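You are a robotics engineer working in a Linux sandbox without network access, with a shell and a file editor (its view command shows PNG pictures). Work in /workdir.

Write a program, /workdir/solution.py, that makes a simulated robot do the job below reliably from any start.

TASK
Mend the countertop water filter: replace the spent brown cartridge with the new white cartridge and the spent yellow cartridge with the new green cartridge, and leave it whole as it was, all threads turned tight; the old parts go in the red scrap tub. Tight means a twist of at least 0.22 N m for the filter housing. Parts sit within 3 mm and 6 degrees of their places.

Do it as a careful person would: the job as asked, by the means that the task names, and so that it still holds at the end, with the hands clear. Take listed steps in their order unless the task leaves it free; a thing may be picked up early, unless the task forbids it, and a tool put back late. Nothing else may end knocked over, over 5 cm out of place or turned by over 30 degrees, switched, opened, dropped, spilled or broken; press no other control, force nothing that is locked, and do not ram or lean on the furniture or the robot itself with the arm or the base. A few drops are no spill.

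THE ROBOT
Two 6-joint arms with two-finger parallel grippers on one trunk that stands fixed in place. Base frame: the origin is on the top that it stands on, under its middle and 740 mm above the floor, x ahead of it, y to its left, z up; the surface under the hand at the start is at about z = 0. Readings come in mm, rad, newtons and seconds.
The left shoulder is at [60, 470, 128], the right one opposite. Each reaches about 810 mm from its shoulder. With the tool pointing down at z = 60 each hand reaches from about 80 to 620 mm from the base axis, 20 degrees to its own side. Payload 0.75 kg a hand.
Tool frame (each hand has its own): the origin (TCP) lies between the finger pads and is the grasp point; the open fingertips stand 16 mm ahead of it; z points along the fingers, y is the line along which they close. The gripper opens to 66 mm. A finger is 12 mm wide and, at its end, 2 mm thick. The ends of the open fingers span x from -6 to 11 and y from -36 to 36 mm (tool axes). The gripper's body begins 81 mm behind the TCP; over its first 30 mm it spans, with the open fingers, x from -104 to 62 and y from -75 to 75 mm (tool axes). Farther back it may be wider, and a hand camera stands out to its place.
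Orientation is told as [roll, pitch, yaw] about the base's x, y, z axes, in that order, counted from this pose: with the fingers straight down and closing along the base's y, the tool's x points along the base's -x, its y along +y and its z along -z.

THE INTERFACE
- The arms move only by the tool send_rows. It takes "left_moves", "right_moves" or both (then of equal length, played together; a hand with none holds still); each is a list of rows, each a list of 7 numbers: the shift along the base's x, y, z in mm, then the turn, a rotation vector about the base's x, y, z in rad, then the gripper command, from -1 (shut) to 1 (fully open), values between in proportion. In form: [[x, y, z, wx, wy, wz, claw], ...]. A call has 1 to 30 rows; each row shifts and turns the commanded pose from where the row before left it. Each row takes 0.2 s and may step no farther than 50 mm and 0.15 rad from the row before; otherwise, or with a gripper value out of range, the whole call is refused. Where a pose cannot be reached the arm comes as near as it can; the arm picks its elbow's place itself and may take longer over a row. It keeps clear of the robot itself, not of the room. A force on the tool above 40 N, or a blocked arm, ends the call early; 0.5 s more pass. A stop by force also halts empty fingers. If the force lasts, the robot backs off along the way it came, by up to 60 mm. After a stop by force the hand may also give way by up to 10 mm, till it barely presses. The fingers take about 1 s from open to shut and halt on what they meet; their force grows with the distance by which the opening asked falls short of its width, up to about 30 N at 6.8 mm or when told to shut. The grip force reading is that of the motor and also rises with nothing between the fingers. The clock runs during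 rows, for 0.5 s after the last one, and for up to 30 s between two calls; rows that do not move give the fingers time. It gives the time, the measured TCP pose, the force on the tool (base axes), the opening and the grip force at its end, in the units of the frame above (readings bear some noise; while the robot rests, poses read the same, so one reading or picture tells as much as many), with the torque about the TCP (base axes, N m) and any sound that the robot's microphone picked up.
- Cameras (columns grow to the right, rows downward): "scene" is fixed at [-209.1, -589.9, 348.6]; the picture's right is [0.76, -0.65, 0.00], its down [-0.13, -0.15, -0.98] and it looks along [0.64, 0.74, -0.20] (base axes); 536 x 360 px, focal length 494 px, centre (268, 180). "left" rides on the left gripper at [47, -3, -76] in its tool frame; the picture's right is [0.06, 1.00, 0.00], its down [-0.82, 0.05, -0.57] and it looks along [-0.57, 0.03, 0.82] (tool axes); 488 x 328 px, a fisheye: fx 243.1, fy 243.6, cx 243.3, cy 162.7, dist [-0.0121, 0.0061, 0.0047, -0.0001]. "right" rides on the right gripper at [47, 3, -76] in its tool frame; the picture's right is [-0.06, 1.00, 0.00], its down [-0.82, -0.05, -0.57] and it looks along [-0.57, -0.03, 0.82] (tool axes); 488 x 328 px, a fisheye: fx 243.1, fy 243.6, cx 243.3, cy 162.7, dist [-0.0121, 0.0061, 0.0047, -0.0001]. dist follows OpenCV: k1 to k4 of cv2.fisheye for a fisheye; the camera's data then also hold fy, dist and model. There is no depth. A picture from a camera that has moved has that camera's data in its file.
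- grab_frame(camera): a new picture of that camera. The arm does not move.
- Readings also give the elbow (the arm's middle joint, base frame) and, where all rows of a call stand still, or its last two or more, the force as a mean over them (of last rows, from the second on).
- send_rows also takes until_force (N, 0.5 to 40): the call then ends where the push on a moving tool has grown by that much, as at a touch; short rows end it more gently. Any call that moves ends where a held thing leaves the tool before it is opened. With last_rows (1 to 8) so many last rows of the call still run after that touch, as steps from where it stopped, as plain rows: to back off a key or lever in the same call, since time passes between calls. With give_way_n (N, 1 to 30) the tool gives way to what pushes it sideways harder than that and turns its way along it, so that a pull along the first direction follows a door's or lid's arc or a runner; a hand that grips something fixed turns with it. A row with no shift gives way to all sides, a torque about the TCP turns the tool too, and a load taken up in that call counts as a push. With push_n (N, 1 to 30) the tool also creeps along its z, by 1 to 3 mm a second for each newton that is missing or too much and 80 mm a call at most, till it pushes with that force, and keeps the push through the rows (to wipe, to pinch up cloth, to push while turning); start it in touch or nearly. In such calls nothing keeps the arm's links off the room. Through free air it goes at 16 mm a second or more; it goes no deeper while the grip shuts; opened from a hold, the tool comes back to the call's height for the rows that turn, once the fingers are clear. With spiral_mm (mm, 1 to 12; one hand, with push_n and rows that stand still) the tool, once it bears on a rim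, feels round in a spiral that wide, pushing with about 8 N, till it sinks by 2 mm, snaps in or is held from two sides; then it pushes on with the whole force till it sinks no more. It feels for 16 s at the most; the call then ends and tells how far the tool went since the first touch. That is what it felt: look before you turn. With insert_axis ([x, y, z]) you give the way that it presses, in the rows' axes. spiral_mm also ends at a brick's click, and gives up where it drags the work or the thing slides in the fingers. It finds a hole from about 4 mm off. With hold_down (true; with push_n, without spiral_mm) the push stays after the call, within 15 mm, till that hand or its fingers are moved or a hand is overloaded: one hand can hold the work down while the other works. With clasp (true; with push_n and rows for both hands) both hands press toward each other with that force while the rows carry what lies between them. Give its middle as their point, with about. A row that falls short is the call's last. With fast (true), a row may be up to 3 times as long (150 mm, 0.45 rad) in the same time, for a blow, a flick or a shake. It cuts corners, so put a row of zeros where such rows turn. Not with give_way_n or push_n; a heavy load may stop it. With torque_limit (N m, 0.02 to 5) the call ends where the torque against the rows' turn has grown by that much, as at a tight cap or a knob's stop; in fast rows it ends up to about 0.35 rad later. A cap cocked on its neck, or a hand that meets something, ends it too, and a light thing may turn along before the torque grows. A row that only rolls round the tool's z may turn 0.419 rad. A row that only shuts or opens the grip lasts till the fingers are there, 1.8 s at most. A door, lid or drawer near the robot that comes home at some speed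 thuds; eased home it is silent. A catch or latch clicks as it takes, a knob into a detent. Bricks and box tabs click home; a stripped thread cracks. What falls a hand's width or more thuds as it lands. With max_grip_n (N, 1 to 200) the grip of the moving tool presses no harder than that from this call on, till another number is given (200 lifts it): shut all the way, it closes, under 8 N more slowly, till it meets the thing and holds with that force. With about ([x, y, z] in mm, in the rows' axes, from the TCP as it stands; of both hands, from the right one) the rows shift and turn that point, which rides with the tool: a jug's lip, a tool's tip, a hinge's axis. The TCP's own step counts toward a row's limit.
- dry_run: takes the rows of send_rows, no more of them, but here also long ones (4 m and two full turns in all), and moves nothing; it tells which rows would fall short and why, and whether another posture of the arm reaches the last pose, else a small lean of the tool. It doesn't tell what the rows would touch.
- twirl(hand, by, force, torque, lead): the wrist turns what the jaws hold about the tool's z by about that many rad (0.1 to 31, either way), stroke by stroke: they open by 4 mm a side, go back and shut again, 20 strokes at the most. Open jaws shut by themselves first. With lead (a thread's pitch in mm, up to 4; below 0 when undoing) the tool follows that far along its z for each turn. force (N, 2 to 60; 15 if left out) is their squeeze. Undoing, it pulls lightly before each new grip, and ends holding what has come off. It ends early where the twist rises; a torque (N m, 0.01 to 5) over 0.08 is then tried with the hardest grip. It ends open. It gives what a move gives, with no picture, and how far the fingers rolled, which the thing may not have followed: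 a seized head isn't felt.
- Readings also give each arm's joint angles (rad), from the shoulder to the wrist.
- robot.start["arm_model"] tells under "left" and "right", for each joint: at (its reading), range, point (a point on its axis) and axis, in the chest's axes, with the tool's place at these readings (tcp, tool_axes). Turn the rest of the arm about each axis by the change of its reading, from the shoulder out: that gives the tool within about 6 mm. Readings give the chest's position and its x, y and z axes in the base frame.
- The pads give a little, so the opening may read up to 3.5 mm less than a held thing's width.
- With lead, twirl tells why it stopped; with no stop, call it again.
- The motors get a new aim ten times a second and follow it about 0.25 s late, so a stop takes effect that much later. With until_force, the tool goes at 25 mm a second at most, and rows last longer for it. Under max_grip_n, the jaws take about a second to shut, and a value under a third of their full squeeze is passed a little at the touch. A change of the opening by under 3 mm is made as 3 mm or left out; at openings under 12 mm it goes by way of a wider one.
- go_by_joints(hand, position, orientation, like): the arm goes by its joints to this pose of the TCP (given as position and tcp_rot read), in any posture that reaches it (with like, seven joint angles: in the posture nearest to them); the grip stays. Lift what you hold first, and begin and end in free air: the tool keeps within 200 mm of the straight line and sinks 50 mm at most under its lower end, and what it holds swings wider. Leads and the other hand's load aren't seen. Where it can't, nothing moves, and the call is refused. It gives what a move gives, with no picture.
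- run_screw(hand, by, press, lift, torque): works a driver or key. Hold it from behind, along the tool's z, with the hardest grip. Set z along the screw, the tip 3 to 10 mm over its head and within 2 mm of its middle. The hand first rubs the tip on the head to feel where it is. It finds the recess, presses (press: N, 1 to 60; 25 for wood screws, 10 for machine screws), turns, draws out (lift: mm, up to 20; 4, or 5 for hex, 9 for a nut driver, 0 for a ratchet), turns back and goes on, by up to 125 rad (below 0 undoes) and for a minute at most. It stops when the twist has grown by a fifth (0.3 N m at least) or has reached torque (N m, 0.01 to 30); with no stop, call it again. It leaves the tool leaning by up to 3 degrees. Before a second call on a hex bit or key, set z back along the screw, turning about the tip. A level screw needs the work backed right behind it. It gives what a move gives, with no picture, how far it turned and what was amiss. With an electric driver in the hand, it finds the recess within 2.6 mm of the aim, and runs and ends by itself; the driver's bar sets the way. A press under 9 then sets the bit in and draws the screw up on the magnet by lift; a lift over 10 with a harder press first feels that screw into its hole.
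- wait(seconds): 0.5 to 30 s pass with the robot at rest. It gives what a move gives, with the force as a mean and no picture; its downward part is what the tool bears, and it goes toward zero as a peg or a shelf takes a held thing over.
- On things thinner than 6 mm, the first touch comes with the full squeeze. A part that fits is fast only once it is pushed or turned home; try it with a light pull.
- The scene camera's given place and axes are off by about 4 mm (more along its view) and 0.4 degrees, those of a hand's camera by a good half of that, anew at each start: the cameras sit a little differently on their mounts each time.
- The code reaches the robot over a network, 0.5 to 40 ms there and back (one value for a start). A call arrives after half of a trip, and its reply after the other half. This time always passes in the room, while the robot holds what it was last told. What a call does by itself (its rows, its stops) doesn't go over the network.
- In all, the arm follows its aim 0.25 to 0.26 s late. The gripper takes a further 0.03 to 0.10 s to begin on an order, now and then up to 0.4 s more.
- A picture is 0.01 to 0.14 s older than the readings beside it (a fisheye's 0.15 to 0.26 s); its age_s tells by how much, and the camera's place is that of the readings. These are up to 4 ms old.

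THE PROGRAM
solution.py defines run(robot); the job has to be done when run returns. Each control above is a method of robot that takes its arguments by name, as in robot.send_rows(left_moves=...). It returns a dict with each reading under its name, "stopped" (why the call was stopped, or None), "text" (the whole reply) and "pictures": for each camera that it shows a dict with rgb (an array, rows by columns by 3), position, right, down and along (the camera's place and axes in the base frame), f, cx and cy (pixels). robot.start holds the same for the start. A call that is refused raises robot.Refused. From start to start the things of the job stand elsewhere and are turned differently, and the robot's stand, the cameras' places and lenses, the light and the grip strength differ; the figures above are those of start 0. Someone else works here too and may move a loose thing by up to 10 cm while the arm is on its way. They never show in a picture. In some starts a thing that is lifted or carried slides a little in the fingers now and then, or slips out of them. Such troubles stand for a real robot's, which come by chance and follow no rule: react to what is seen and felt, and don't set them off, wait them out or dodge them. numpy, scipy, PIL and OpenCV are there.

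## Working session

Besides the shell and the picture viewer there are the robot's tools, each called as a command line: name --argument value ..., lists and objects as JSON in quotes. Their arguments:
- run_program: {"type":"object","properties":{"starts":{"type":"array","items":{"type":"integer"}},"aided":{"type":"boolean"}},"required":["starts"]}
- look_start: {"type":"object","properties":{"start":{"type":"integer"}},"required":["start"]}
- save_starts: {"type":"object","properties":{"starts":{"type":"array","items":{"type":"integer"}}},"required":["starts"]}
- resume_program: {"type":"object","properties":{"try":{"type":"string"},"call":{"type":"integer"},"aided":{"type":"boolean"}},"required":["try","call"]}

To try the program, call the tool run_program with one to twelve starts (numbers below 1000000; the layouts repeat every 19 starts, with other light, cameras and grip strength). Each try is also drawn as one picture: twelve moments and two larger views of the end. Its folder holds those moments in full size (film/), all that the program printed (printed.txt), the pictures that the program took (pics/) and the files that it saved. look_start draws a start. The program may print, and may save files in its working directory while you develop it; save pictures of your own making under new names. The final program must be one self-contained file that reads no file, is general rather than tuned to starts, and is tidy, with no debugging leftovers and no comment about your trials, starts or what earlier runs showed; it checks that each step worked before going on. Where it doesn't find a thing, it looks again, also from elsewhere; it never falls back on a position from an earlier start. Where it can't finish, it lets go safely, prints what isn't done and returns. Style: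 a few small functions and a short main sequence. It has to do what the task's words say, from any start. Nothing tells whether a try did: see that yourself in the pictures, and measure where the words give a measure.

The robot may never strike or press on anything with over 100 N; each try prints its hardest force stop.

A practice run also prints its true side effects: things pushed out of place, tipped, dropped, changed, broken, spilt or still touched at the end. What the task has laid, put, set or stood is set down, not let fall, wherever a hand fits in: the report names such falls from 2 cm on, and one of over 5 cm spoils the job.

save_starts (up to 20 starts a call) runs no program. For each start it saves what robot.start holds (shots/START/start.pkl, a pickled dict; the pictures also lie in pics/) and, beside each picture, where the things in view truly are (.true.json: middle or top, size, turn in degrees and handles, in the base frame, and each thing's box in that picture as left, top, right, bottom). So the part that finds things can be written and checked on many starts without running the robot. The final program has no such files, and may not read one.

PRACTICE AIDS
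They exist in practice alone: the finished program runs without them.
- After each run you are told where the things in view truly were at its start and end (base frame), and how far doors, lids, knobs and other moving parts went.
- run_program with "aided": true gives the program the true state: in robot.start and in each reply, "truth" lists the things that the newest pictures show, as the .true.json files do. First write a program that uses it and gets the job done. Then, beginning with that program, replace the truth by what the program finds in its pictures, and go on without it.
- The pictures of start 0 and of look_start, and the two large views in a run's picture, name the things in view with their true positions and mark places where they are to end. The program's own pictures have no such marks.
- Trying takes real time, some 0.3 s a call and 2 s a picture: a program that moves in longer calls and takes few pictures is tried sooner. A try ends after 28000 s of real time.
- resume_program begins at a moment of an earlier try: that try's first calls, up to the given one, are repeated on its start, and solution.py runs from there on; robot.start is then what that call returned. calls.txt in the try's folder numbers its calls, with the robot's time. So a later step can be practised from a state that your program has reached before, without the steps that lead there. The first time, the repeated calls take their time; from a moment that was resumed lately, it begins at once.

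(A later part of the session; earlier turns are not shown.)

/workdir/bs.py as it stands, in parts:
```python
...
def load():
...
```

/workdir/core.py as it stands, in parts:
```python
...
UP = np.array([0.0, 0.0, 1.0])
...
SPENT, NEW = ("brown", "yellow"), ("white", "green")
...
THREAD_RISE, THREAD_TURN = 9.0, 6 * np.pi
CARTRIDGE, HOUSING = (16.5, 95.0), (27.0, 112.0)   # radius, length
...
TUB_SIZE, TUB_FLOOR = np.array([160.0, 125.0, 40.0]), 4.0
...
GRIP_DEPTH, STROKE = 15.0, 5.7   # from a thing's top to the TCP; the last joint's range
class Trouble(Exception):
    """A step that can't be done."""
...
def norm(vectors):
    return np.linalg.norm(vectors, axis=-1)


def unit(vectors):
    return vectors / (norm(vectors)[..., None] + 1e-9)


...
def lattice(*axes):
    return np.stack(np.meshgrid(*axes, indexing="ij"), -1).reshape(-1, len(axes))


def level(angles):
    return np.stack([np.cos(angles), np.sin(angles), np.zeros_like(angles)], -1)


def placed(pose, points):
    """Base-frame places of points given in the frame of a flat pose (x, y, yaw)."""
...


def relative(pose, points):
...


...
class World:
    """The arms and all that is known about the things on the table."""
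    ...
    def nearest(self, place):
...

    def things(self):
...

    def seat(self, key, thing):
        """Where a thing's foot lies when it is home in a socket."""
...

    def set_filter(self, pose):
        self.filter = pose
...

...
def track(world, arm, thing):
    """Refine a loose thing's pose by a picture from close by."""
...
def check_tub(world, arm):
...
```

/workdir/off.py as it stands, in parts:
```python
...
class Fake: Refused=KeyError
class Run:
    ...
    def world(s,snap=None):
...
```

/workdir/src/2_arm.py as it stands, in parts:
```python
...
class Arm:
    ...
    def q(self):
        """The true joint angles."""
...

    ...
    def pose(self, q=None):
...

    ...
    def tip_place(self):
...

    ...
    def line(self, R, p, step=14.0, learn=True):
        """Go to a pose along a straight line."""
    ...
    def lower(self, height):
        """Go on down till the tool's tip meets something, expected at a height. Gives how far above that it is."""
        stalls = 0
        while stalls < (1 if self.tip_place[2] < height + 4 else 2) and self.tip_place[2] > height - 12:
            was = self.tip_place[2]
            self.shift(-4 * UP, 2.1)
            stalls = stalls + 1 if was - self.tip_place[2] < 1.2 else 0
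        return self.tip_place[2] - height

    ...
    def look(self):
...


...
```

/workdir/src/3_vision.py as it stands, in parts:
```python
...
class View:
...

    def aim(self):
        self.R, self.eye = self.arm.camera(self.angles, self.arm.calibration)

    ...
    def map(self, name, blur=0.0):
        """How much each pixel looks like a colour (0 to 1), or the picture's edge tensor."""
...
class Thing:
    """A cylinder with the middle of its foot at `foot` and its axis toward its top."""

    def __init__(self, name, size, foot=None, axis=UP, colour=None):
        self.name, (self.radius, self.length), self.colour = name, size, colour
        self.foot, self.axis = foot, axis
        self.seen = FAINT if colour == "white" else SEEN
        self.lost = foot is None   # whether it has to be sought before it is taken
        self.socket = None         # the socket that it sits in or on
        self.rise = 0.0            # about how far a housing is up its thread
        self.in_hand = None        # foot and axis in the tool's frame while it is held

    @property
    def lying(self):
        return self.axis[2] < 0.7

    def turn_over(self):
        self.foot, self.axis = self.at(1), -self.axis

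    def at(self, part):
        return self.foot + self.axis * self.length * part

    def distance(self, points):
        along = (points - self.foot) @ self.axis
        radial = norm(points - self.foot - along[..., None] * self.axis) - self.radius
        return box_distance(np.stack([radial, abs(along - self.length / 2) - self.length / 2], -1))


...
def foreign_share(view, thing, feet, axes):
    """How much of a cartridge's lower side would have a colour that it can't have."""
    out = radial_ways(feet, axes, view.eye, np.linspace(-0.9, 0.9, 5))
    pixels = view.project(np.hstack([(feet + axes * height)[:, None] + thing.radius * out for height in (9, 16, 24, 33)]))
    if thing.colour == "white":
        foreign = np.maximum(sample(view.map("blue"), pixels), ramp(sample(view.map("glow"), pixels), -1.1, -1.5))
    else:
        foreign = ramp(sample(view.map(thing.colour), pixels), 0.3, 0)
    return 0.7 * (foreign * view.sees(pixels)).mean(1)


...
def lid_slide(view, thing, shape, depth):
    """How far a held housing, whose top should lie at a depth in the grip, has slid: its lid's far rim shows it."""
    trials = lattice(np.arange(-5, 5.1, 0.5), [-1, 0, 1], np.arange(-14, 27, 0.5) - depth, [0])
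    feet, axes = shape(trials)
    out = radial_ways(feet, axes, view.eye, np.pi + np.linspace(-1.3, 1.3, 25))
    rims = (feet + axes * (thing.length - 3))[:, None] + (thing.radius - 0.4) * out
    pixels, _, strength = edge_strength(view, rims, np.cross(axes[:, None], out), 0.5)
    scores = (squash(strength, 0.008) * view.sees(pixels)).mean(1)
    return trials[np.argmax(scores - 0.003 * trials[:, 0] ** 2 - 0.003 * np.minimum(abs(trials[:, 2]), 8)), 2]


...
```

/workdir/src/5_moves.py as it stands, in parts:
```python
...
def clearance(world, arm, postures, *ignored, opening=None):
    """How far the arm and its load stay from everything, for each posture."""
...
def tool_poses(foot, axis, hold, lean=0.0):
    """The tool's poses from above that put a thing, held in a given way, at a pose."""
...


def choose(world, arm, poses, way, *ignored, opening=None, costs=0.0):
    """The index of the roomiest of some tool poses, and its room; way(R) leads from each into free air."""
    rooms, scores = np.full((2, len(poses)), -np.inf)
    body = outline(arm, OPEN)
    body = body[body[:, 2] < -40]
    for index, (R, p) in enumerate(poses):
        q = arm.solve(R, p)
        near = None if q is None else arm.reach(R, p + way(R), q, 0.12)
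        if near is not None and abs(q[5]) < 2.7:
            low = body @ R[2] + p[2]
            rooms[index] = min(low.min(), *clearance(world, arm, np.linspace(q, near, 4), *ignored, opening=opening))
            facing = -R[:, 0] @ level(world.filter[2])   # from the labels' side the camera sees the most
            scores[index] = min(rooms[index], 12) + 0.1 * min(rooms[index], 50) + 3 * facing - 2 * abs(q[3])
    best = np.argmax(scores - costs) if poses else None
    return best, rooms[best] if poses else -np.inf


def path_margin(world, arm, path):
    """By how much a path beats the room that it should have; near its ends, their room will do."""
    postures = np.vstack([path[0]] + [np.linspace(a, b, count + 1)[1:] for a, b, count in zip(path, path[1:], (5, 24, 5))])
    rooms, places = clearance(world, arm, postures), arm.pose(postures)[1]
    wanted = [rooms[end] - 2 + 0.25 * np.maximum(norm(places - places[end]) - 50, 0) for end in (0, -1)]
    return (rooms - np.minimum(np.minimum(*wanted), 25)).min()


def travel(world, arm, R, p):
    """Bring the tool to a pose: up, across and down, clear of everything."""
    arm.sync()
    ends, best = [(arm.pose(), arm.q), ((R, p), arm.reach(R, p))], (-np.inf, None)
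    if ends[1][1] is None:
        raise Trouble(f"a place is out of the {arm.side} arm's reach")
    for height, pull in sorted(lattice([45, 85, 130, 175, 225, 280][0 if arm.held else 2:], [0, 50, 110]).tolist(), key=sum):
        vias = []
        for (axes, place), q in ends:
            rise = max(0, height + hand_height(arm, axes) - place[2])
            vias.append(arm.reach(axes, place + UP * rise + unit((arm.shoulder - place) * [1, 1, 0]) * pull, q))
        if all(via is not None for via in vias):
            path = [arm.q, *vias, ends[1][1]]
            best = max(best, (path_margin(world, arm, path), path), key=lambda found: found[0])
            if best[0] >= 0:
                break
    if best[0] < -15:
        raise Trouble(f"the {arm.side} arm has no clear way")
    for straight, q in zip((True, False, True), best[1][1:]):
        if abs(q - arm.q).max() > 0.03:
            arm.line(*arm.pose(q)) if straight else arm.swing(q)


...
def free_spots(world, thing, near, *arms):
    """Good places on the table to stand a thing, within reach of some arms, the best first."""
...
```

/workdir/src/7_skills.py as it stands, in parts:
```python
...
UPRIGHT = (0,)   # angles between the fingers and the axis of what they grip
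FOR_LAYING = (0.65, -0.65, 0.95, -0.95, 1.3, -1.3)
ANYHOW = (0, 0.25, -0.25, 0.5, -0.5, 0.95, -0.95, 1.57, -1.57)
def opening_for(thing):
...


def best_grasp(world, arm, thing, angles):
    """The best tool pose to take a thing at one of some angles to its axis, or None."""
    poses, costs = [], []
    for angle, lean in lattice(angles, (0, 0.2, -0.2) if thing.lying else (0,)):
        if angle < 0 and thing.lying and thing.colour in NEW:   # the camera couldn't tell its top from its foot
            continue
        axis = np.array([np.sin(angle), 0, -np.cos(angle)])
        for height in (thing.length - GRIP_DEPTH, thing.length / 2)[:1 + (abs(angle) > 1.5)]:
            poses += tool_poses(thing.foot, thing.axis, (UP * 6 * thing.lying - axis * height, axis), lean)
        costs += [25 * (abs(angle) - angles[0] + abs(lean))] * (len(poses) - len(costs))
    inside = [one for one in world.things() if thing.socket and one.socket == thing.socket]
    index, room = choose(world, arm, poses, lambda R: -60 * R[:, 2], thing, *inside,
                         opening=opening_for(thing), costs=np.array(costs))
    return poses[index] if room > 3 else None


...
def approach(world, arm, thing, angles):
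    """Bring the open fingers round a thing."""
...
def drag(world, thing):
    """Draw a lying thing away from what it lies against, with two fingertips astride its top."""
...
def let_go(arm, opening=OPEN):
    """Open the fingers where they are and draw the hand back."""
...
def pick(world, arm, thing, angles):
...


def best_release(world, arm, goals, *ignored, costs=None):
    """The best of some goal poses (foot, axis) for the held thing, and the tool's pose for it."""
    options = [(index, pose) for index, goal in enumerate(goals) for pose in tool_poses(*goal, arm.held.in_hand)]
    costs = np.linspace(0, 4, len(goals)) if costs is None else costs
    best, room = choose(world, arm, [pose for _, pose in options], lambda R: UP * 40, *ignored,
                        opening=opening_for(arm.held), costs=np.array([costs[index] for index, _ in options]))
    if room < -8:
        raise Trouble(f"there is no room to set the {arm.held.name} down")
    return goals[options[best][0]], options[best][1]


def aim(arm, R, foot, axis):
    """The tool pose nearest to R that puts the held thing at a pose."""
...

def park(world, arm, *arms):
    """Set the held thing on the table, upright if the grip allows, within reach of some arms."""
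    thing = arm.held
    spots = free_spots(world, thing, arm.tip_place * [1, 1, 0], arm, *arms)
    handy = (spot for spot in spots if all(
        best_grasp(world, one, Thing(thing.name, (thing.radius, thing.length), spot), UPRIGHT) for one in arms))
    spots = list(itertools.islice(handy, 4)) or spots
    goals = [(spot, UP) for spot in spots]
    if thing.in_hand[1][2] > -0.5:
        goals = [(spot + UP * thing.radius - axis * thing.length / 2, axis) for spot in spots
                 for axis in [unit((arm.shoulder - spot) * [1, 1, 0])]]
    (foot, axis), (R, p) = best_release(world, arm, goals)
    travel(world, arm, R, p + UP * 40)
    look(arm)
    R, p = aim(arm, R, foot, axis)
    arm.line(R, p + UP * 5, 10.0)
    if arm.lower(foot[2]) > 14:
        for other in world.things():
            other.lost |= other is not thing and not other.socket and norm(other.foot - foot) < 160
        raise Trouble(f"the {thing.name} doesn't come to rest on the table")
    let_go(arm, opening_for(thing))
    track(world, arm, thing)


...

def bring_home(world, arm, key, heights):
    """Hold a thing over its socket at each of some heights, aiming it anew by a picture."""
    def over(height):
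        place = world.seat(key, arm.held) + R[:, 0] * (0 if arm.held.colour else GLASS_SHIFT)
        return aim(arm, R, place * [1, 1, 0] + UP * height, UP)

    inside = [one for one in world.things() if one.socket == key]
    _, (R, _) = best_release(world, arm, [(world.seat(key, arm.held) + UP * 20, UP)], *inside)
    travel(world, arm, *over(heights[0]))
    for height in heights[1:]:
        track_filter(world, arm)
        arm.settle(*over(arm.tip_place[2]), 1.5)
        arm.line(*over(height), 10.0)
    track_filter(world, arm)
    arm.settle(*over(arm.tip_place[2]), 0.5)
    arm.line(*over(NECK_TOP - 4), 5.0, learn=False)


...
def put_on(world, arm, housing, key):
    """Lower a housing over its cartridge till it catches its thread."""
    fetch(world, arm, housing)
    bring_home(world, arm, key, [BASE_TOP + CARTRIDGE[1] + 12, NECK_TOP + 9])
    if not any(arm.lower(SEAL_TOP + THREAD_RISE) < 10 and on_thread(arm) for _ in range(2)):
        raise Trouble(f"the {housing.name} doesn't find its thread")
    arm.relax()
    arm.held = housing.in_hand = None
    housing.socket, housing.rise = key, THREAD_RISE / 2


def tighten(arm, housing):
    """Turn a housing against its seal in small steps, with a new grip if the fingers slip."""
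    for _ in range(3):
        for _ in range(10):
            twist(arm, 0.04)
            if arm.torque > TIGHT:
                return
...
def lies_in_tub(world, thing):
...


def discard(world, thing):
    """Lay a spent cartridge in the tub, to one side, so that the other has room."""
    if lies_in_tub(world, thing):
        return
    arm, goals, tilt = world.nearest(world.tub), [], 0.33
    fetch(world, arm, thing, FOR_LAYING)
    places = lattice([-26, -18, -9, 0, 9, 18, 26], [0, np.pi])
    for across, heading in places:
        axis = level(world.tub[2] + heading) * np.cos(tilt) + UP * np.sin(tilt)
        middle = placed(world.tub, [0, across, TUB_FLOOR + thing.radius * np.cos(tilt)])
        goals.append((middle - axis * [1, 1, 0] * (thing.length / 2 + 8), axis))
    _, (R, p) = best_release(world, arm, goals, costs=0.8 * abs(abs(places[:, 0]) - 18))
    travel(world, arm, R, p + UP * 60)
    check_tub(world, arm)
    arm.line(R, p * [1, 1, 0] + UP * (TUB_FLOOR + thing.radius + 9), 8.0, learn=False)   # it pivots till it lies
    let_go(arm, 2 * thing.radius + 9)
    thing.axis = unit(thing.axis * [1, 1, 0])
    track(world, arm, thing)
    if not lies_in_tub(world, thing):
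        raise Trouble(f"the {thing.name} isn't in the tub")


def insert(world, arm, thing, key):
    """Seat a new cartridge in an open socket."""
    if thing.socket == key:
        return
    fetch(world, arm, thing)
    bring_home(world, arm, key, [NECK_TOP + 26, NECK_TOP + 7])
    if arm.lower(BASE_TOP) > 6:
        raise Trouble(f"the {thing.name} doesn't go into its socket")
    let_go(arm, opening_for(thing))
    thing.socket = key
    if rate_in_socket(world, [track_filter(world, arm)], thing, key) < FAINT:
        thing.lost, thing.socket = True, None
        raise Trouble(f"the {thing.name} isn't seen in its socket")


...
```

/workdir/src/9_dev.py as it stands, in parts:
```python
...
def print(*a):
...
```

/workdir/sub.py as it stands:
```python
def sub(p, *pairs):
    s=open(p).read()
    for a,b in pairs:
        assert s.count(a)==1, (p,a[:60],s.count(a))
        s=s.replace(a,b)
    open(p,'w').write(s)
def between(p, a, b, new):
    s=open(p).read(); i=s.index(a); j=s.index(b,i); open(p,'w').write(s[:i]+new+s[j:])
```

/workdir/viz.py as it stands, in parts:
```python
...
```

```bash
cd /workdir && python3 - <<'EOF'
from sub import *
sub('src/3_vision.py', ("0.003 * np.minimum(abs(trials[:, 2]), 8)), 2]", "np.interp(trials[:, 2], [-20, 0, 8], [0.11, 0, 0.02])), 2]"))
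sub('src/2_arm.py', ("self.tip_place[2] > height - 12:", "self.tip_place[2] > height - 30:"))
between('src/5_moves.py','def path_margin(','def travel(','''def path_margin(world, arm, path):
    """By how much a path beats the room that it should have; on the way up and down, its ends' room will do."""
    up, across, down = (clearance(world, arm, np.linspace(a, b, count)) for a, b, count in zip(path, path[1:], (6, 25, 6)))
    return min(up.min() - min(up[0] - 2, 20), across.min() - 20, down.min() - min(down[-1] - 2, 20))


''')
sub('src/5_moves.py', ("abs(q[5]) < 2.7", "abs(q[5]) < 2.85"))
between('src/7_skills.py','def best_release(','def aim(','''def best_release(world, arm, goals, *ignored, costs=None):
    """The best of some goal poses (foot, axis) for the held thing, the tool's pose for it, and its room."""
    options = [(index, pose) for index, goal in enumerate(goals) for pose in tool_poses(*goal, arm.held.in_hand)]
    costs = np.linspace(0, 4, len(goals)) if costs is None else costs
    best, room = choose(world, arm, [pose for _, pose in options], lambda R: UP * 50, *ignored,
                        opening=2 * arm.held.radius + 12, costs=np.array([costs[index] for index, _ in options]))
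    if room < -4:
        raise Trouble(f"there is no room to set the {arm.held.name} down")
    return goals[options[best][0]], options[best][1], room


''')
between('src/7_skills.py','def park(','def bring_home(','''def park(world, arm, *wishes):
    """Set the held thing on the table, upright if the grip allows, where it suits a next grasp (arm, angles)."""
    thing = arm.held
    spots = free_spots(world, thing, arm.tip_place * [1, 1, 0], arm, *(wish[0] for wish in wishes))
    for taker, angles in wishes:
        handy = list(itertools.islice((spot for spot in spots if best_grasp(
            world, taker, Thing(thing.name, (thing.radius, thing.length), spot), angles)), 4))
        if handy:
            spots = handy
            break
    goals = [(spot, UP) for spot in spots]
    if thing.in_hand[1][2] > -0.5:
        goals = [(spot + UP * thing.radius - axis * thing.length / 2, axis) for spot in spots
                 for axis in [unit((arm.shoulder - spot) * [1, 1, 0])]]
    (foot, axis), (R, p), _ = best_release(world, arm, goals)
    travel(world, arm, R, p + UP * 40)
    look(arm)
    R, p = aim(arm, R, foot, axis)
    arm.line(R, p + UP * 5, 10.0)
    if arm.lower(foot[2]) > 14:
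        for other in world.things():
            other.lost |= other is not thing and not other.socket and norm(other.foot - foot) < 160
        raise Trouble(f"the {thing.name} doesn't come to rest on the table")
    let_go(arm, opening_for(thing))
    track(world, arm, thing)


def fetch(world, arm, thing, angles=UPRIGHT):
    """Get a thing into a hand at one of some angles; it is first stood up, or passed on, if need be."""
    for _ in range(6):
        if arm.held is thing and abs(np.subtract(angles, thing.grip_angle)).min() < 0.22:
            return
        for one in world.arms:
            if one.held:
                park(world, one, (arm, angles), (arm, UPRIGHT))
        ways = [(arm, angles)] + [(one, ANYHOW[:count]) for count in (1, 7, 9) for one in (arm, world.other(arm))]
        way = next((way for way in ways if best_grasp(world, way[0], thing, way[1])), None)
        if way:
            pick(world, way[0], thing, way[1])
        elif thing.lying:
            drag(world, thing)
    raise Trouble(f"the {arm.side} hand can't get at the {thing.name}")


''')
sub('src/3_vision.py', ('''    def turn_over(self):''','''    @property
    def grip_angle(self):
        return np.arctan2(self.in_hand[1][0], -self.in_hand[1][2])

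    def turn_over(self):'''))
sub('src/7_skills.py', ("    _, (R, _) = best_release(world, arm, [(world.seat(key, arm.held) + UP * 20, UP)], *inside)", "    _, (R, _), _ = best_release(world, arm, [(world.seat(key, arm.held) + UP * 20, UP)], *inside)"))
between('src/7_skills.py','def discard(','def insert(','''def place_in_tub(world, arm):
    """The tool's last pose for laying the held cartridge in the tub, so that another fits beside it, and its room."""
    thing, goals, tilt = arm.held, [], 0.33   # it comes down foot first and pivots till it lies
    gripped = -thing.in_hand[0] @ thing.in_hand[1]
    places = lattice([-34, -26, -18, -9, 0, 9, 18, 26, 34], np.arange(4) * np.pi / 2, [0, 0.2, -0.2])
    for across, heading, skew in places:
        along, side = level(world.tub[2] + heading + np.array([skew, np.pi / 2]))
        grip = placed(world.tub, UP * (TUB_FLOOR + thing.radius + 9)) + side * across + along * (gripped - thing.length / 2)
        axis = along * np.cos(tilt) + UP * np.sin(tilt)
        goals.append((grip - axis * gripped, axis))
    costs = 0.5 * np.maximum(22 - abs(places[:, 0]), 0) + 15 * abs(places[:, 2])
    return best_release(world, arm, goals, costs=costs)[1:]


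def laying_angles(world, arm, thing):
    """The angles at which a cartridge can be held so that the hand has room to lay it in the tub."""
    rooms, held = [], arm.held
    for angle in FOR_LAYING:
        arm.held = Thing(thing.name, CARTRIDGE)
        arm.held.in_hand = hold_at(angle, thing.length - GRIP_DEPTH)
        try:
            rooms.append(place_in_tub(world, arm)[1])
        except Trouble:
            rooms.append(-np.inf)
        arm.held = held
    return tuple(angle for angle, room in zip(FOR_LAYING, rooms) if room >= min(max(rooms) - 2, 6))


def discard(world, thing):
    """Lay a spent cartridge in the tub."""
    if lies_in_tub(world, thing):
        return
    arm = world.nearest(world.tub)
    fetch(world, arm, thing, laying_angles(world, arm, thing))
    (R, p), _ = place_in_tub(world, arm)
    travel(world, arm, R, p + UP * 80)
    check_tub(world, arm)
    arm.line(R, p, 8.0, learn=False)
    let_go(arm, 2 * thing.radius + 9)
    thing.axis = unit(thing.axis * [1, 1, 0])
    track(world, arm, thing)
    if not lies_in_tub(world, thing):
        raise Trouble(f"the {thing.name} isn't in the tub")


''')
sub('src/7_skills.py', ('''def best_grasp(world, arm, thing, angles):''','''def hold_at(angle, height, ahead=0.0):
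    """Foot and axis, in the tool's frame, of a thing that is gripped at a height and at an angle to its axis."""
    axis = np.array([np.sin(angle), 0, -np.cos(angle)])
    return UP * ahead - axis * height, axis


def best_grasp(world, arm, thing, angles):'''),
('''        axis = np.array([np.sin(angle), 0, -np.cos(angle)])
        for height in''','''        for height in'''),
("(UP * 6 * thing.lying - axis * height, axis), lean)","hold_at(angle, height, 6 * thing.lying), lean)"),
("25 * (abs(angle) - angles[0] + abs(lean))","25 * (abs(angle) + abs(lean))"),
('''    housing.socket, housing.rise = key, THREAD_RISE / 2


def tighten''','''    housing.socket, housing.rise = key, THREAD_RISE / 2
    world.set_filter(world.filter)
    R, p = arm.pose()
    if p[2] > housing.at(1)[2] - 1 or norm(R[:2, 2]) > 0.06:   # it has slid or pivoted in the fingers
        let_go(arm)
        approach(world, arm, housing, UPRIGHT)


def tighten'''))
EOF
sh build.sh; cat > t25.py <<'EOF'
# laying feasibility over all layouts
from off import *
import json,core
for s in range(19):
    st=pickle.load(open(f'shots/{s}/start.pkl','rb')); rb=Fake(); rb.start=st; w=World(rb); T={}
    for f in glob.glob(f'shots/{s}/**/*.true.json',recursive=True):
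        j=json.load(open(f)); T.update({t['name']:t for t in (j if isinstance(j,list) else j['things']) if 'centre' in t})
    b=T['black cartridge']['centre']; w.set_filter(np.array([b[0],b[1],0.])); tb=T['red scrap tub']; w.tub=np.array([*tb['centre'][:2],np.radians(tb['yaw'])])
    corners = placed(w.tub, lattice([-0.5, 0.5], [-0.5, 0.5], [0]) * TUB_SIZE); w.back=max(w.filter[0]+130,corners[:,0].max()+10)
    for k in NEW:
        if k+' cartridge' in T: c=w.cartridges[k]; c.foot=np.array([*T[k+' cartridge']['centre'][:2],0.]); c.lost=False; w.back=max(w.back,c.foot[0]+40)
    a=w.arms[0]; line=f"{s} tub {w.tub[:2]} {tb['yaw']:.0f} "; t0=time.time()
    for k in SPENT:
        th=w.cartridges[k]; ang=laying_angles(w,a,th); a.held=th; th.in_hand=hold_at(ang[0],80)
        (R,p),room=place_in_tub(w,a); ax=unit(R@th.in_hand[1]*[1,1,0]); th.foot=(p-ax*80)*[1,1,0]+UP*20.5; th.axis=ax; th.socket=None; a.held=th.in_hand=None
        line+=f'| {ang} room {room:.0f} at {relative(w.tub,th.at(.5))[:2]} h {np.degrees(np.arctan2(ax[1],ax[0])-w.tub[2])%360:.0f} '
    print(line,'%.1fs'%(time.time()-t0))
EOF
python3 t25.py
```

```text
1551 core.py
0 tub [419. 275.] -106 | (0.65, -0.65, 0.95, -0.95, 1.3, -1.3) room 10 at [ 0. 18.] h 349 | (0.65, -0.65, 0.95, -0.95, 1.3, -1.3) room 0 at [ -0. -34.] h 180  7.2sTraceback (most recent call last):
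  File "/workdir/t25.py", line 8, in <module>
    b=T['black cartridge']['centre']; w.set_filter(np.array([b[0],b[1],0.])); tb=T['red scrap tub']; w.tub=np.array([*tb['centre'][:2],np.radians(tb['yaw'])])
                                                                                 ~^^^^^^^^^^^^^^^^^
KeyError: 'red scrap tub'
```

```bash
cd /workdir && cat > lay.py <<'EOF'
from off import *
import os
def layouts():
    if os.path.exists('lay.pkl'): return pickle.load(open('lay.pkl','rb'))
    out={}
    for d in sorted(glob.glob('runs/0*_start*'))[::-1]:
        s=int(d.split('start')[1])%19
        if s in out or not os.path.exists(d+'/log.pkl'): continue
        try: st,L,SN=pickle.load(open(d+'/log.pkl','rb'))
        except Exception: continue
        sn=[x for x in SN if x['kind']=='open_housing' and len(list(x['things'].values())[0])==6 and 'arm_model' in st]
        if sn: out[s]=({k:v for k,v in st.items() if k!='truth'},sn[0])
        else:
            sn=[x for x in SN if x['kind']=='open_housing']
            if sn and 'arm_model' in st:
                sn[0]['things']={k:(v+(0.0,)*6)[:6] for k,v in sn[0]['things'].items()}; sn[0].setdefault('back',sn[0]['filter'][0]+130); out[s]=(st,sn[0])
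    pickle.dump(out,open('lay.pkl','wb')); return out
def world_of(s):
    st,snap=layouts()[s]; rb=Fake(); rb.start=st; w=World(rb); w.filter,w.tub,w.back=snap['filter'],snap['tub'],snap['back']
    for t in w.cartridges.values():
        if t.colour in NEW: t.foot=snap['things'][t.name][0]; t.lost=False
    w.set_filter(w.filter); return w
EOF
cat > t25.py <<'EOF'
from lay import *
def job(s):
    w=world_of(s); a=w.arms[0]; line=f"{s} tub {w.tub[:2]} {np.degrees(w.tub[2]):.0f} "; t0=time.time()
    for k in SPENT:
        th=w.cartridges[k]; ang=laying_angles(w,a,th); a.held=th; th.in_hand=hold_at(ang[0],80)
        try: (R,p),room=place_in_tub(w,a)
        except Trouble: return line+'FAIL'
        ax=unit(R@th.in_hand[1]*[1,1,0]); th.foot=(p-ax*80)*[1,1,0]+UP*20.5; th.axis=ax; th.socket=None; a.held=th.in_hand=None
        line+=f'| {len(ang)} {ang[0]} room {room:.0f} at {relative(w.tub,th.at(.5))[:2].round()} h {np.degrees(np.arctan2(ax[1],ax[0])-w.tub[2])%360:.0f} '
    return line+'%.1fs'%(time.time()-t0)
if __name__=='__main__':
    from multiprocessing import Pool
    print(*Pool(2).map(job,sorted(layouts())),sep='\n')
EOF
python3 t25.py
```

```text
multiprocessing.pool.RemoteTraceback: 
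"""
Traceback (most recent call last):
  File "/workdir/t25.py", line 3, in job
    w=world_of(s); a=w.arms[0]; line=f"{s} tub {w.tub[:2]} {np.degrees(w.tub[2]):.0f} "; t0=time.time()
  File "/workdir/lay.py", line 19, in world_of
    st,snap=layouts()[s]; rb=Fake(); rb.start=st; w=World(rb); w.filter,w.tub,w.back=snap['filter'],snap['tub'],snap['back']
                                                    ~~~~~^^^^
  File "/workdir/core.py", line 780, in __init__
    self.arms = [Arm(robot, side) for side in ("left", "right")]
                 ~~~^^^^^^^^^^^^^
  File "/workdir/core.py", line 103, in __init__
    picture = start["pictures"][side]
              ~~~~~~~~~~~~~~~~~^^^^^^
KeyError: 'left'
"""

The above exception was the direct cause of the following exception:

Traceback (most recent call last):
  File "/workdir/t25.py", line 13, in <module>
    print(*Pool(2).map(job,sorted(layouts())),sep='\n')
           ~~~~~~~~~~~^^^^^^^^^^^^^^^^^^^^^^^
KeyError: 'left'
```

```bash
cd /workdir && rm lay.pkl && sed -i "s/        except Exception: continue/        except Exception: continue\n        if 'left' not in (st.get('pictures') or {}) or 'right' not in st['pictures']: continue/" lay.py && python3 t25.py 2>&1 | tail -22
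```

```text
0 tub [418. 274.] 72 | 5 0.65 room 10 at [ -0. -18.] h 169 | 6 0.65 room 0 at [ 0. 34.] h 0 8.9s
1 tub [258. 302.] 48 | 5 0.65 room 10 at [ -0. -18.] h 169 | 4 0.95 room 0 at [-0. 34.] h 180 8.5s
2 tub [266. 238.] 84 | 6 0.65 room 10 at [ -0. -18.] h 169 | 5 -0.65 room 1 at [ 0. 34.] h 0 9.6s
3 tub [358. 218.] 87 | 6 0.65 room 10 at [ -0. -18.] h 169 | 6 0.65 room 0 at [ 0. 34.] h 0 9.8s
4 tub [330. 234.] -69 | 5 0.65 room 10 at [-0. 18.] h 191 | 4 0.95 room 0 at [ -0. -34.] h 180 9.5s
5 tub [258. 230.] -90 | 5 0.65 room 10 at [ 0. 18.] h 349 | 5 0.65 room 0 at [ -0. -34.] h 180 9.7s
6 tub [326. 306.] -72 | 5 0.65 room 10 at [-0. 18.] h 191 | 4 -0.65 room -0 at [  0. -34.] h 11 10.3s
7 tub [310. 226.] -90 | 6 0.65 room 10 at [ 0. 18.] h 349 | 6 0.65 room 0 at [ -0. -34.] h 180 10.3s
8 tub [278. 318.] -75 | 5 0.65 room 10 at [ 0. 18.] h 349 | 4 0.95 room 0 at [  0. -34.] h 0 10.3s
9 tub [346. 214.] 81 | 6 0.65 room 10 at [ -0. -18.] h 169 | 6 0.65 room -0 at [ 0. 34.] h 0 10.1s
10 tub [298. 210.] -84 | 5 0.65 room 9 at [ 0. 18.] h 349 | 6 0.65 room 1 at [ -0. -34.] h 180 10.1s
11 tub [326. 206.] -84 | 5 0.65 room 10 at [ 0. 18.] h 349 | 6 0.65 room 1 at [ -0. -34.] h 180 10.5s
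12 tub [198. 234.] -75 | 5 0.65 room 10 at [-0. 18.] h 191 | 5 -0.65 room 1 at [  0. -34.] h 0 10.0s
13 tub [274. 198.] 81 | 6 0.65 room 10 at [ -0. -18.] h 169 | 5 -0.65 room 1 at [ 0. 34.] h 0 10.1s
14 tub [370. 202.] 72 | 5 0.65 room 10 at [ -0. -18.] h 169 | 5 -0.65 room 0 at [ 0. 34.] h 0 9.8s
15 tub [306. 194.] 12 | 5 0.65 room 10 at [-0. 18.] h 191 | 3 0.95 room 0 at [ -0. -34.] h 180 9.9s
16 tub [262. 290.] -81 | 6 0.65 room 10 at [ 0. 18.] h 349 | 3 0.95 room 0 at [  0. -34.] h 0 10.7s
17 tub [210. 262.] 12 | 4 0.65 room 10 at [ -0. -18.] h 169 | 4 0.95 room 0 at [-0. 34.] h 180 9.6s
```

```bash
cd /workdir && wc -l src/*.py && cat src/7_skills.py
```

```text
   77 src/1_head.py
  233 src/2_arm.py
  463 src/3_vision.py
   77 src/4_world.py
  111 src/5_moves.py
  143 src/6_looks.py
  447 src/7_skills.py
   90 src/9_dev.py
 1641 total
# ---------------------------------------------------------------- handling

UPRIGHT = (0,)   # angles between the fingers and the axis of what they grip
FOR_LAYING = (0.65, -0.65, 0.95, -0.95, 1.3, -1.3)
ANYHOW = (0, 0.25, -0.25, 0.5, -0.5, 0.95, -0.95, 1.57, -1.57)


def opening_for(thing):
    return min(OPEN, 2 * thing.radius + 20)


def hold_at(angle, height, ahead=0.0):
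    """Foot and axis, in the tool's frame, of a thing that is gripped at a height and at an angle to its axis."""
    axis = np.array([np.sin(angle), 0, -np.cos(angle)])
    return UP * ahead - axis * height, axis


def best_grasp(world, arm, thing, angles):
    """The best tool pose to take a thing at one of some angles to its axis, or None."""
    poses, costs = [], []
    for angle, lean in lattice(angles, (0, 0.2, -0.2) if thing.lying else (0,)):
        if angle < 0 and thing.lying and thing.colour in NEW:   # the camera couldn't tell its top from its foot
            continue
        for height in (thing.length - GRIP_DEPTH, thing.length / 2)[:1 + (abs(angle) > 1.5)]:
            poses += tool_poses(thing.foot, thing.axis, hold_at(angle, height, 6 * thing.lying), lean)
        costs += [25 * (abs(angle) + abs(lean))] * (len(poses) - len(costs))
    inside = [one for one in world.things() if thing.socket and one.socket == thing.socket]
    index, room = choose(world, arm, poses, lambda R: -60 * R[:, 2], thing, *inside,
                         opening=opening_for(thing), costs=np.array(costs))
    return poses[index] if room > 3 else None


def reach_for(world, arm, thing, R, p, opening):
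    """Come to just short of a pose by a thing and look again. Gives that pose, moved with the thing."""
    rest(world, world.other(arm))
    foot, axis = thing.foot, thing.axis
    if arm.opening != opening:
        arm.grip(opening)
    travel(world, arm, R, p - 60 * R[:, 2])
    track_filter(world, arm) if thing.socket else track(world, arm, thing)
    if axis @ thing.axis < 0.9:
        raise Trouble(f"the {thing.name} lies another way round")
    turn = rot(np.cross(axis, thing.axis))
    R, p = turn @ R, thing.foot + turn @ (p - foot)
    arm.line(R, p - 38 * R[:, 2])
    arm.settle(R, p - 38 * R[:, 2], 1.5)
    return R, p


def approach(world, arm, thing, angles):
    """Bring the open fingers round a thing."""
    grasp = best_grasp(world, arm, thing, angles)
    if grasp is None:
        raise Trouble(f"the {arm.side} hand can't get at the {thing.name}")
    R, p = reach_for(world, arm, thing, *grasp, opening_for(thing))
    arm.line(R, p)
    if (p - arm.pose()[1]) @ R[:, 2] > 10:
        thing.lost = not thing.socket
        raise Trouble(f"the {arm.side} fingers don't get round the {thing.name}")
    arm.settle(R, p)


def way_out(world, thing):
    """The shortest shift sideways that brings a lying thing to where a hand can take it."""
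    foot, side = thing.foot, unit(np.cross(UP, thing.axis))

    def handy(shift):
        thing.foot = foot + side * shift
        free = world.vacant(np.linspace(thing.foot, thing.at(1), 7), thing).min() > thing.radius - 3
        grasp = free and any(best_grasp(world, arm, thing, ANYHOW) for arm in world.arms)
        thing.foot = foot
        return free, grasp

    for shift, sign in lattice(np.arange(15, 120, 10.0), [1, -1]):
        if all(handy(sign * one)[1] for one in (shift - 4, shift + 4)) and handy(sign * 8)[0]:
            return side * sign * shift
    raise Trouble(f"no hand can get at the {thing.name}")


def drag(world, thing):
    """Draw a lying thing away from what it lies against, with two fingertips astride its top."""
    way, opening, poses = way_out(world, thing), 1.7 * thing.radius, []
    options = lattice([0.5, 0.3, 0.7], [0, 0.15, 0.3, 0.45], [1, -1])
    for part, lean, sign in options:
        R = rot(np.cross(UP, unit(way)) * lean) @ frame(-UP, way * sign)
        poses.append((R, thing.at(part) - (0.53 * thing.radius + 11) * R[:, 2]))
    costs = 10 * options[:, 1] + 20 * abs(options[:, 0] - 0.5)
    arm, (index, room) = max(((arm, choose(world, arm, poses, lambda R: way, thing, opening=opening, costs=costs))
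                              for arm in world.arms), key=lambda found: found[1][1])
    if room < -8:
        raise Trouble(f"no hand can get at the {thing.name}")
    R, p = reach_for(world, arm, thing, *poses[index], opening)
    thing.lost = True
    arm.line(R, p, 4.0, learn=False)
    arm.line(R, p + way, 4.0, learn=False)
    arm.relax()
    arm.line(R, arm.pose()[1] - 60 * R[:, 2], 8.0)
    locate(world)


def close_on(arm, thing):
    arm.grip(0.0)
    if not arm.holds(thing):
        thing.lost, thing.socket = True, None
        raise Trouble(f"the {arm.side} hand has missed the {thing.name}")


def lift(arm, thing, height):
    """Raise a gripped thing straight up till its foot is at a height."""
    R, p = arm.pose()
    axis = unit(thing.axis @ R * [1, 0, 1])
    middle = (thing.at(1) - thing.axis * GRIP_DEPTH - p) @ R * [1, 0, 1]
    arm.held, thing.in_hand = thing, (middle - axis * (thing.length - GRIP_DEPTH), axis)
    thing.socket, thing.rise = None, 0.0
    arm.line(R, p + UP * (height - arm.tip_place[2]), 10.0)
    look(arm)


def let_go(arm, opening=OPEN):
    """Open the fingers where they are and draw the hand back."""
    thing, (R, p) = arm.held, arm.pose()
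    if thing:
        thing.foot, thing.axis = arm.tip_place, R @ thing.in_hand[1]
        arm.held = thing.in_hand = None
    arm.relax()
    arm.grip(opening)
    arm.line(R, p - 62 * R[:, 2])


def pick(world, arm, thing, angles):
    approach(world, arm, thing, angles)
    close_on(arm, thing)
    lift(arm, thing, thing.foot[2] + 40)


def best_release(world, arm, goals, *ignored, costs=None):
    """The best of some goal poses (foot, axis) for the held thing, the tool's pose for it, and its room."""
    options = [(index, pose) for index, goal in enumerate(goals) for pose in tool_poses(*goal, arm.held.in_hand)]
    costs = np.linspace(0, 4, len(goals)) if costs is None else costs
    best, room = choose(world, arm, [pose for _, pose in options], lambda R: UP * 50, *ignored,
                        opening=2 * arm.held.radius + 12, costs=np.array([costs[index] for index, _ in options]))
    if room < -4:
        raise Trouble(f"there is no room to set the {arm.held.name} down")
    return goals[options[best][0]], options[best][1], room


def aim(arm, R, foot, axis):
    """The tool pose nearest to R that puts the held thing at a pose."""
    R = rot(np.cross(R @ arm.held.in_hand[1], axis)) @ R
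    return R, foot - R @ arm.tip


def park(world, arm, *wishes):
    """Set the held thing on the table, upright if the grip allows, where it suits a next grasp (arm, angles)."""
    thing = arm.held
    spots = free_spots(world, thing, arm.tip_place * [1, 1, 0], arm, *(wish[0] for wish in wishes))
    for taker, angles in wishes:
        handy = list(itertools.islice((spot for spot in spots if best_grasp(
            world, taker, Thing(thing.name, (thing.radius, thing.length), spot), angles)), 4))
        if handy:
            spots = handy
            break
    goals = [(spot, UP) for spot in spots]
    if thing.in_hand[1][2] > -0.5:
        goals = [(spot + UP * thing.radius - axis * thing.length / 2, axis) for spot in spots
                 for axis in [unit((arm.shoulder - spot) * [1, 1, 0])]]
    (foot, axis), (R, p), _ = best_release(world, arm, goals)
    travel(world, arm, R, p + UP * 40)
    look(arm)
    R, p = aim(arm, R, foot, axis)
    arm.line(R, p + UP * 5, 10.0)
    if arm.lower(foot[2]) > 14:
        for other in world.things():
            other.lost |= other is not thing and not other.socket and norm(other.foot - foot) < 160
        raise Trouble(f"the {thing.name} doesn't come to rest on the table")
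    let_go(arm, opening_for(thing))
    track(world, arm, thing)


def fetch(world, arm, thing, angles=UPRIGHT):
    """Get a thing into a hand at one of some angles; it is first stood up, or passed on, if need be."""
    for _ in range(6):
        if arm.held is thing and abs(np.subtract(angles, thing.grip_angle)).min() < 0.22:
            return
        for one in world.arms:
            if one.held:
                park(world, one, (arm, angles), (arm, UPRIGHT))
        ways = [(arm, angles)] + [(one, ANYHOW[:count]) for count in (1, 7, 9) for one in (arm, world.other(arm))]
        way = next((way for way in ways if best_grasp(world, way[0], thing, way[1])), None)
        if way:
            pick(world, way[0], thing, way[1])
        elif thing.lying:
            drag(world, thing)
    raise Trouble(f"the {arm.side} hand can't get at the {thing.name}")


def bring_home(world, arm, key, heights):
    """Hold a thing over its socket at each of some heights, aiming it anew by a picture."""
    def over(height):
        place = world.seat(key, arm.held) + R[:, 0] * (0 if arm.held.colour else GLASS_SHIFT)
        return aim(arm, R, place * [1, 1, 0] + UP * height, UP)

    inside = [one for one in world.things() if one.socket == key]
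    _, (R, _), _ = best_release(world, arm, [(world.seat(key, arm.held) + UP * 20, UP)], *inside)
    travel(world, arm, *over(heights[0]))
    for height in heights[1:]:
        track_filter(world, arm)
        arm.settle(*over(arm.tip_place[2]), 1.5)
        arm.line(*over(height), 10.0)
    track_filter(world, arm)
    arm.settle(*over(arm.tip_place[2]), 0.5)
    arm.line(*over(NECK_TOP - 4), 5.0, learn=False)


# ---------------------------------------------------------------- threads

def regrip(arm, housing, way):
    """Open, turn the hand back to the start of a stroke (1 tightens, -1 undoes) and grip again."""
    if arm.opening < OPEN:
        arm.grip(OPEN)
    arm.roll(-way * arm.spin * STROKE / 2)
    close_on(arm, housing)


def twist(arm, angle, **options):
    """Turn the gripped housing along its thread (above 0 tightens). Gives the angle turned."""
    first = arm.angles[5]
    arm.roll(arm.command[5] + arm.spin * angle, -angle * THREAD_RISE / THREAD_TURN, **options)
    return arm.spin * (arm.angles[5] - first)


def on_thread(arm):
    """Whether a housing that is pressed down has caught its thread: then it resists being turned back."""
    arm.roll(arm.command[5] - arm.spin * 0.25, step=0.05, torque_limit=0.2)
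    return "torque" in (arm.stopped or "")


def screw_down(arm, housing, free=0.0):
    """Turn a housing in, briskly as far as it is known to be free. Gives the angle till a stop, None without one."""
    turned = 0.0
    while turned < THREAD_TURN + 2:
        regrip(arm, housing, 1)
        brisk = np.clip(free - turned, 0, STROKE)
        for angle, step in ((brisk, 0.38), (STROKE - brisk, 0.08)):
            turned += twist(arm, angle, step=step, torque_limit=0.25) if angle else 0
            if arm.stopped:
                return turned
    return None


def take_off(arm, housing, depth):
    """Undo a housing that is screwed in by an angle, and lift it off its cartridge."""
    housing.rise = THREAD_RISE / 2
    while depth is not None and depth > 0:
        regrip(arm, housing, -1)
        stroke = STROKE if abs(depth - STROKE) > 1 else STROKE / 2   # don't let go at the thread's end
        twist(arm, -stroke, **({} if depth >= THREAD_TURN else {"torque_limit": 0.4}))
        if arm.stopped or abs(arm.torque) > 0.3:
            raise Trouble(f"the {housing.name} doesn't turn freely")
        depth -= stroke
    lift(arm, housing, BASE_TOP + CARTRIDGE[1] + 10)


def put_on(world, arm, housing, key):
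    """Lower a housing over its cartridge till it catches its thread."""
    fetch(world, arm, housing)
    bring_home(world, arm, key, [BASE_TOP + CARTRIDGE[1] + 12, NECK_TOP + 9])
    if not any(arm.lower(SEAL_TOP + THREAD_RISE) < 10 and on_thread(arm) for _ in range(2)):
        raise Trouble(f"the {housing.name} doesn't find its thread")
    arm.relax()
    arm.held = housing.in_hand = None
    housing.socket, housing.rise = key, THREAD_RISE / 2
    world.set_filter(world.filter)
    R, p = arm.pose()
    if p[2] > housing.at(1)[2] - 1 or norm(R[:2, 2]) > 0.06:   # it has slid or pivoted in the fingers
        let_go(arm)
        approach(world, arm, housing, UPRIGHT)


def tighten(arm, housing):
    """Turn a housing against its seal in small steps, with a new grip if the fingers slip."""
    for _ in range(3):
        for _ in range(10):
            twist(arm, 0.04)
            if arm.torque > TIGHT:
                return
        regrip(arm, housing, 1)
    raise Trouble(f"the {housing.name} doesn't get tight")


# ---------------------------------------------------------------- the job

def open_housing(world, arm, key):
    """Unscrew a housing and stand it on the table."""
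    housing = world.housings[key]
    if housing.socket:
        approach(world, arm, housing, UPRIGHT)
        seated = not housing.rise or screw_down(arm, housing) is not None
        take_off(arm, housing, THREAD_TURN if seated else None)
    if arm.held:
        park(world, arm)


def lies_in_tub(world, thing):
    return thing.in_hand is None and world.in_tub(thing.at(0.5)[None, :2])[0]


def place_in_tub(world, arm):
    """The tool's last pose for laying the held cartridge in the tub, so that another fits beside it, and its room."""
    thing, goals, tilt = arm.held, [], 0.33   # it comes down foot first and pivots till it lies
    gripped = -thing.in_hand[0] @ thing.in_hand[1]
    places = lattice([-34, -26, -18, -9, 0, 9, 18, 26, 34], np.arange(4) * np.pi / 2, [0, 0.2, -0.2])
    for across, heading, skew in places:
        along, side = level(world.tub[2] + heading + np.array([skew, np.pi / 2]))
        grip = placed(world.tub, UP * (TUB_FLOOR + thing.radius + 9)) + side * across + along * (gripped - thing.length / 2)
        axis = along * np.cos(tilt) + UP * np.sin(tilt)
        goals.append((grip - axis * gripped, axis))
    costs = 0.5 * np.maximum(22 - abs(places[:, 0]), 0) + 15 * abs(places[:, 2])
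    return best_release(world, arm, goals, costs=costs)[1:]


def laying_angles(world, arm, thing):
    """The angles at which a cartridge can be held so that the hand has room to lay it in the tub."""
    rooms, held = [], arm.held
    for angle in FOR_LAYING:
        arm.held = Thing(thing.name, CARTRIDGE)
        arm.held.in_hand = hold_at(angle, thing.length - GRIP_DEPTH)
        try:
            rooms.append(place_in_tub(world, arm)[1])
        except Trouble:
            rooms.append(-np.inf)
        arm.held = held
    return tuple(angle for angle, room in zip(FOR_LAYING, rooms) if room >= min(max(rooms) - 2, 6))


def discard(world, thing):
    """Lay a spent cartridge in the tub."""
    if lies_in_tub(world, thing):
        return
    arm = world.nearest(world.tub)
    fetch(world, arm, thing, laying_angles(world, arm, thing))
    (R, p), _ = place_in_tub(world, arm)
    travel(world, arm, R, p + UP * 80)
    check_tub(world, arm)
    arm.line(R, p, 8.0, learn=False)
    let_go(arm, 2 * thing.radius + 9)
    thing.axis = unit(thing.axis * [1, 1, 0])
    track(world, arm, thing)
    if not lies_in_tub(world, thing):
        raise Trouble(f"the {thing.name} isn't in the tub")


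def insert(world, arm, thing, key):
    """Seat a new cartridge in an open socket."""
    if thing.socket == key:
        return
    fetch(world, arm, thing)
    bring_home(world, arm, key, [NECK_TOP + 26, NECK_TOP + 7])
    if arm.lower(BASE_TOP) > 6:
        raise Trouble(f"the {thing.name} doesn't go into its socket")
    let_go(arm, opening_for(thing))
    thing.socket = key
    if rate_in_socket(world, [track_filter(world, arm)], thing, key) < FAINT:
        thing.lost, thing.socket = True, None
        raise Trouble(f"the {thing.name} isn't seen in its socket")


def close_housing(world, arm, key):
    """Put a housing over its cartridge and screw it tight."""
    housing = world.housings[key]
    if housing.socket:
        approach(world, arm, housing, UPRIGHT)
        free = 0.0
    else:
        put_on(world, arm, housing, key)
        free = THREAD_TURN - 1
    turned = screw_down(arm, housing, free)
    if turned is None or turned < free - 2:
        take_off(arm, housing, turned)
        raise Trouble(f"the {housing.name} doesn't run on its thread")
    tighten(arm, housing)
    housing.rise = 0.0
    let_go(arm)
    track_filter(world, arm)


def note_lost(world, thing):
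    """A thing has left the hand. A housing that was over its socket is felt for there first."""
    thing.lost = True
    for key, housing in world.housings.items():
        if thing is housing and norm((thing.foot - world.seat(key, thing))[:2]) < 10:
            thing.lost, thing.socket, thing.rise = False, key, THREAD_RISE / 2
            world.set_filter(world.filter)


def recover(world):
    """After a mishap, bring each hand into free air and note what it has lost."""
    for arm in world.arms:
        thing = arm.held
        if thing and arm.holds(thing):
            R, p = arm.pose()
            clear = 40 if world.floor(arm.tip_place[None, :2])[0] < BASE_TOP else BASE_TOP + CARTRIDGE[1] + 10
            arm.line(R, p + UP * max(0, clear - arm.tip_place[2]), 10.0)
        elif thing or arm.pose()[1][2] < 175:
            let_go(arm, opening_for(thing) if thing else max(arm.opening, min(OPEN, arm.gap + 20)))
            if thing:
                note_lost(world, thing)


def attempt(world, step, *arguments):
    """Do a step, starting it anew after each mishap. True if it got done."""
    for count in range(12):
        try:
            if count:
                recover(world)
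            if step not in (survey, clear_hands):
                locate(world)
            step(world, *arguments)
            return True
        except world.mishaps as mishap:
            print("Mishap:", mishap)
    return False


def clear_hands(world):
    """Set down what is still held and take both arms away."""
    recover(world)
    for arm in world.arms:
        if arm.held:
            park(world, arm)
    for arm in world.arms:
        rest(world, arm)


def run(robot):
    world = World(robot)
    steps = [("find the things", survey)]
    for arm, spent, new in zip(world.arms, SPENT, NEW):
        steps += [(f"take the housing off the {spent} cartridge", open_housing, arm, spent),
                  (f"lay the {spent} cartridge in the tub", discard, world.cartridges[spent]),
                  (f"seat the {new} cartridge", insert, arm, world.cartridges[new], spent),
                  (f"screw the housing tight over the {new} cartridge", close_housing, arm, spent)]
    while steps and attempt(world, *steps[0][1:]):
        steps.pop(0)
    if world.tub is not None and not attempt(world, clear_hands):
        steps.append(("take the hands clear",))
    print("Not done: " + "; ".join(step[0] for step in steps) if steps else "The filter is mended.")
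```

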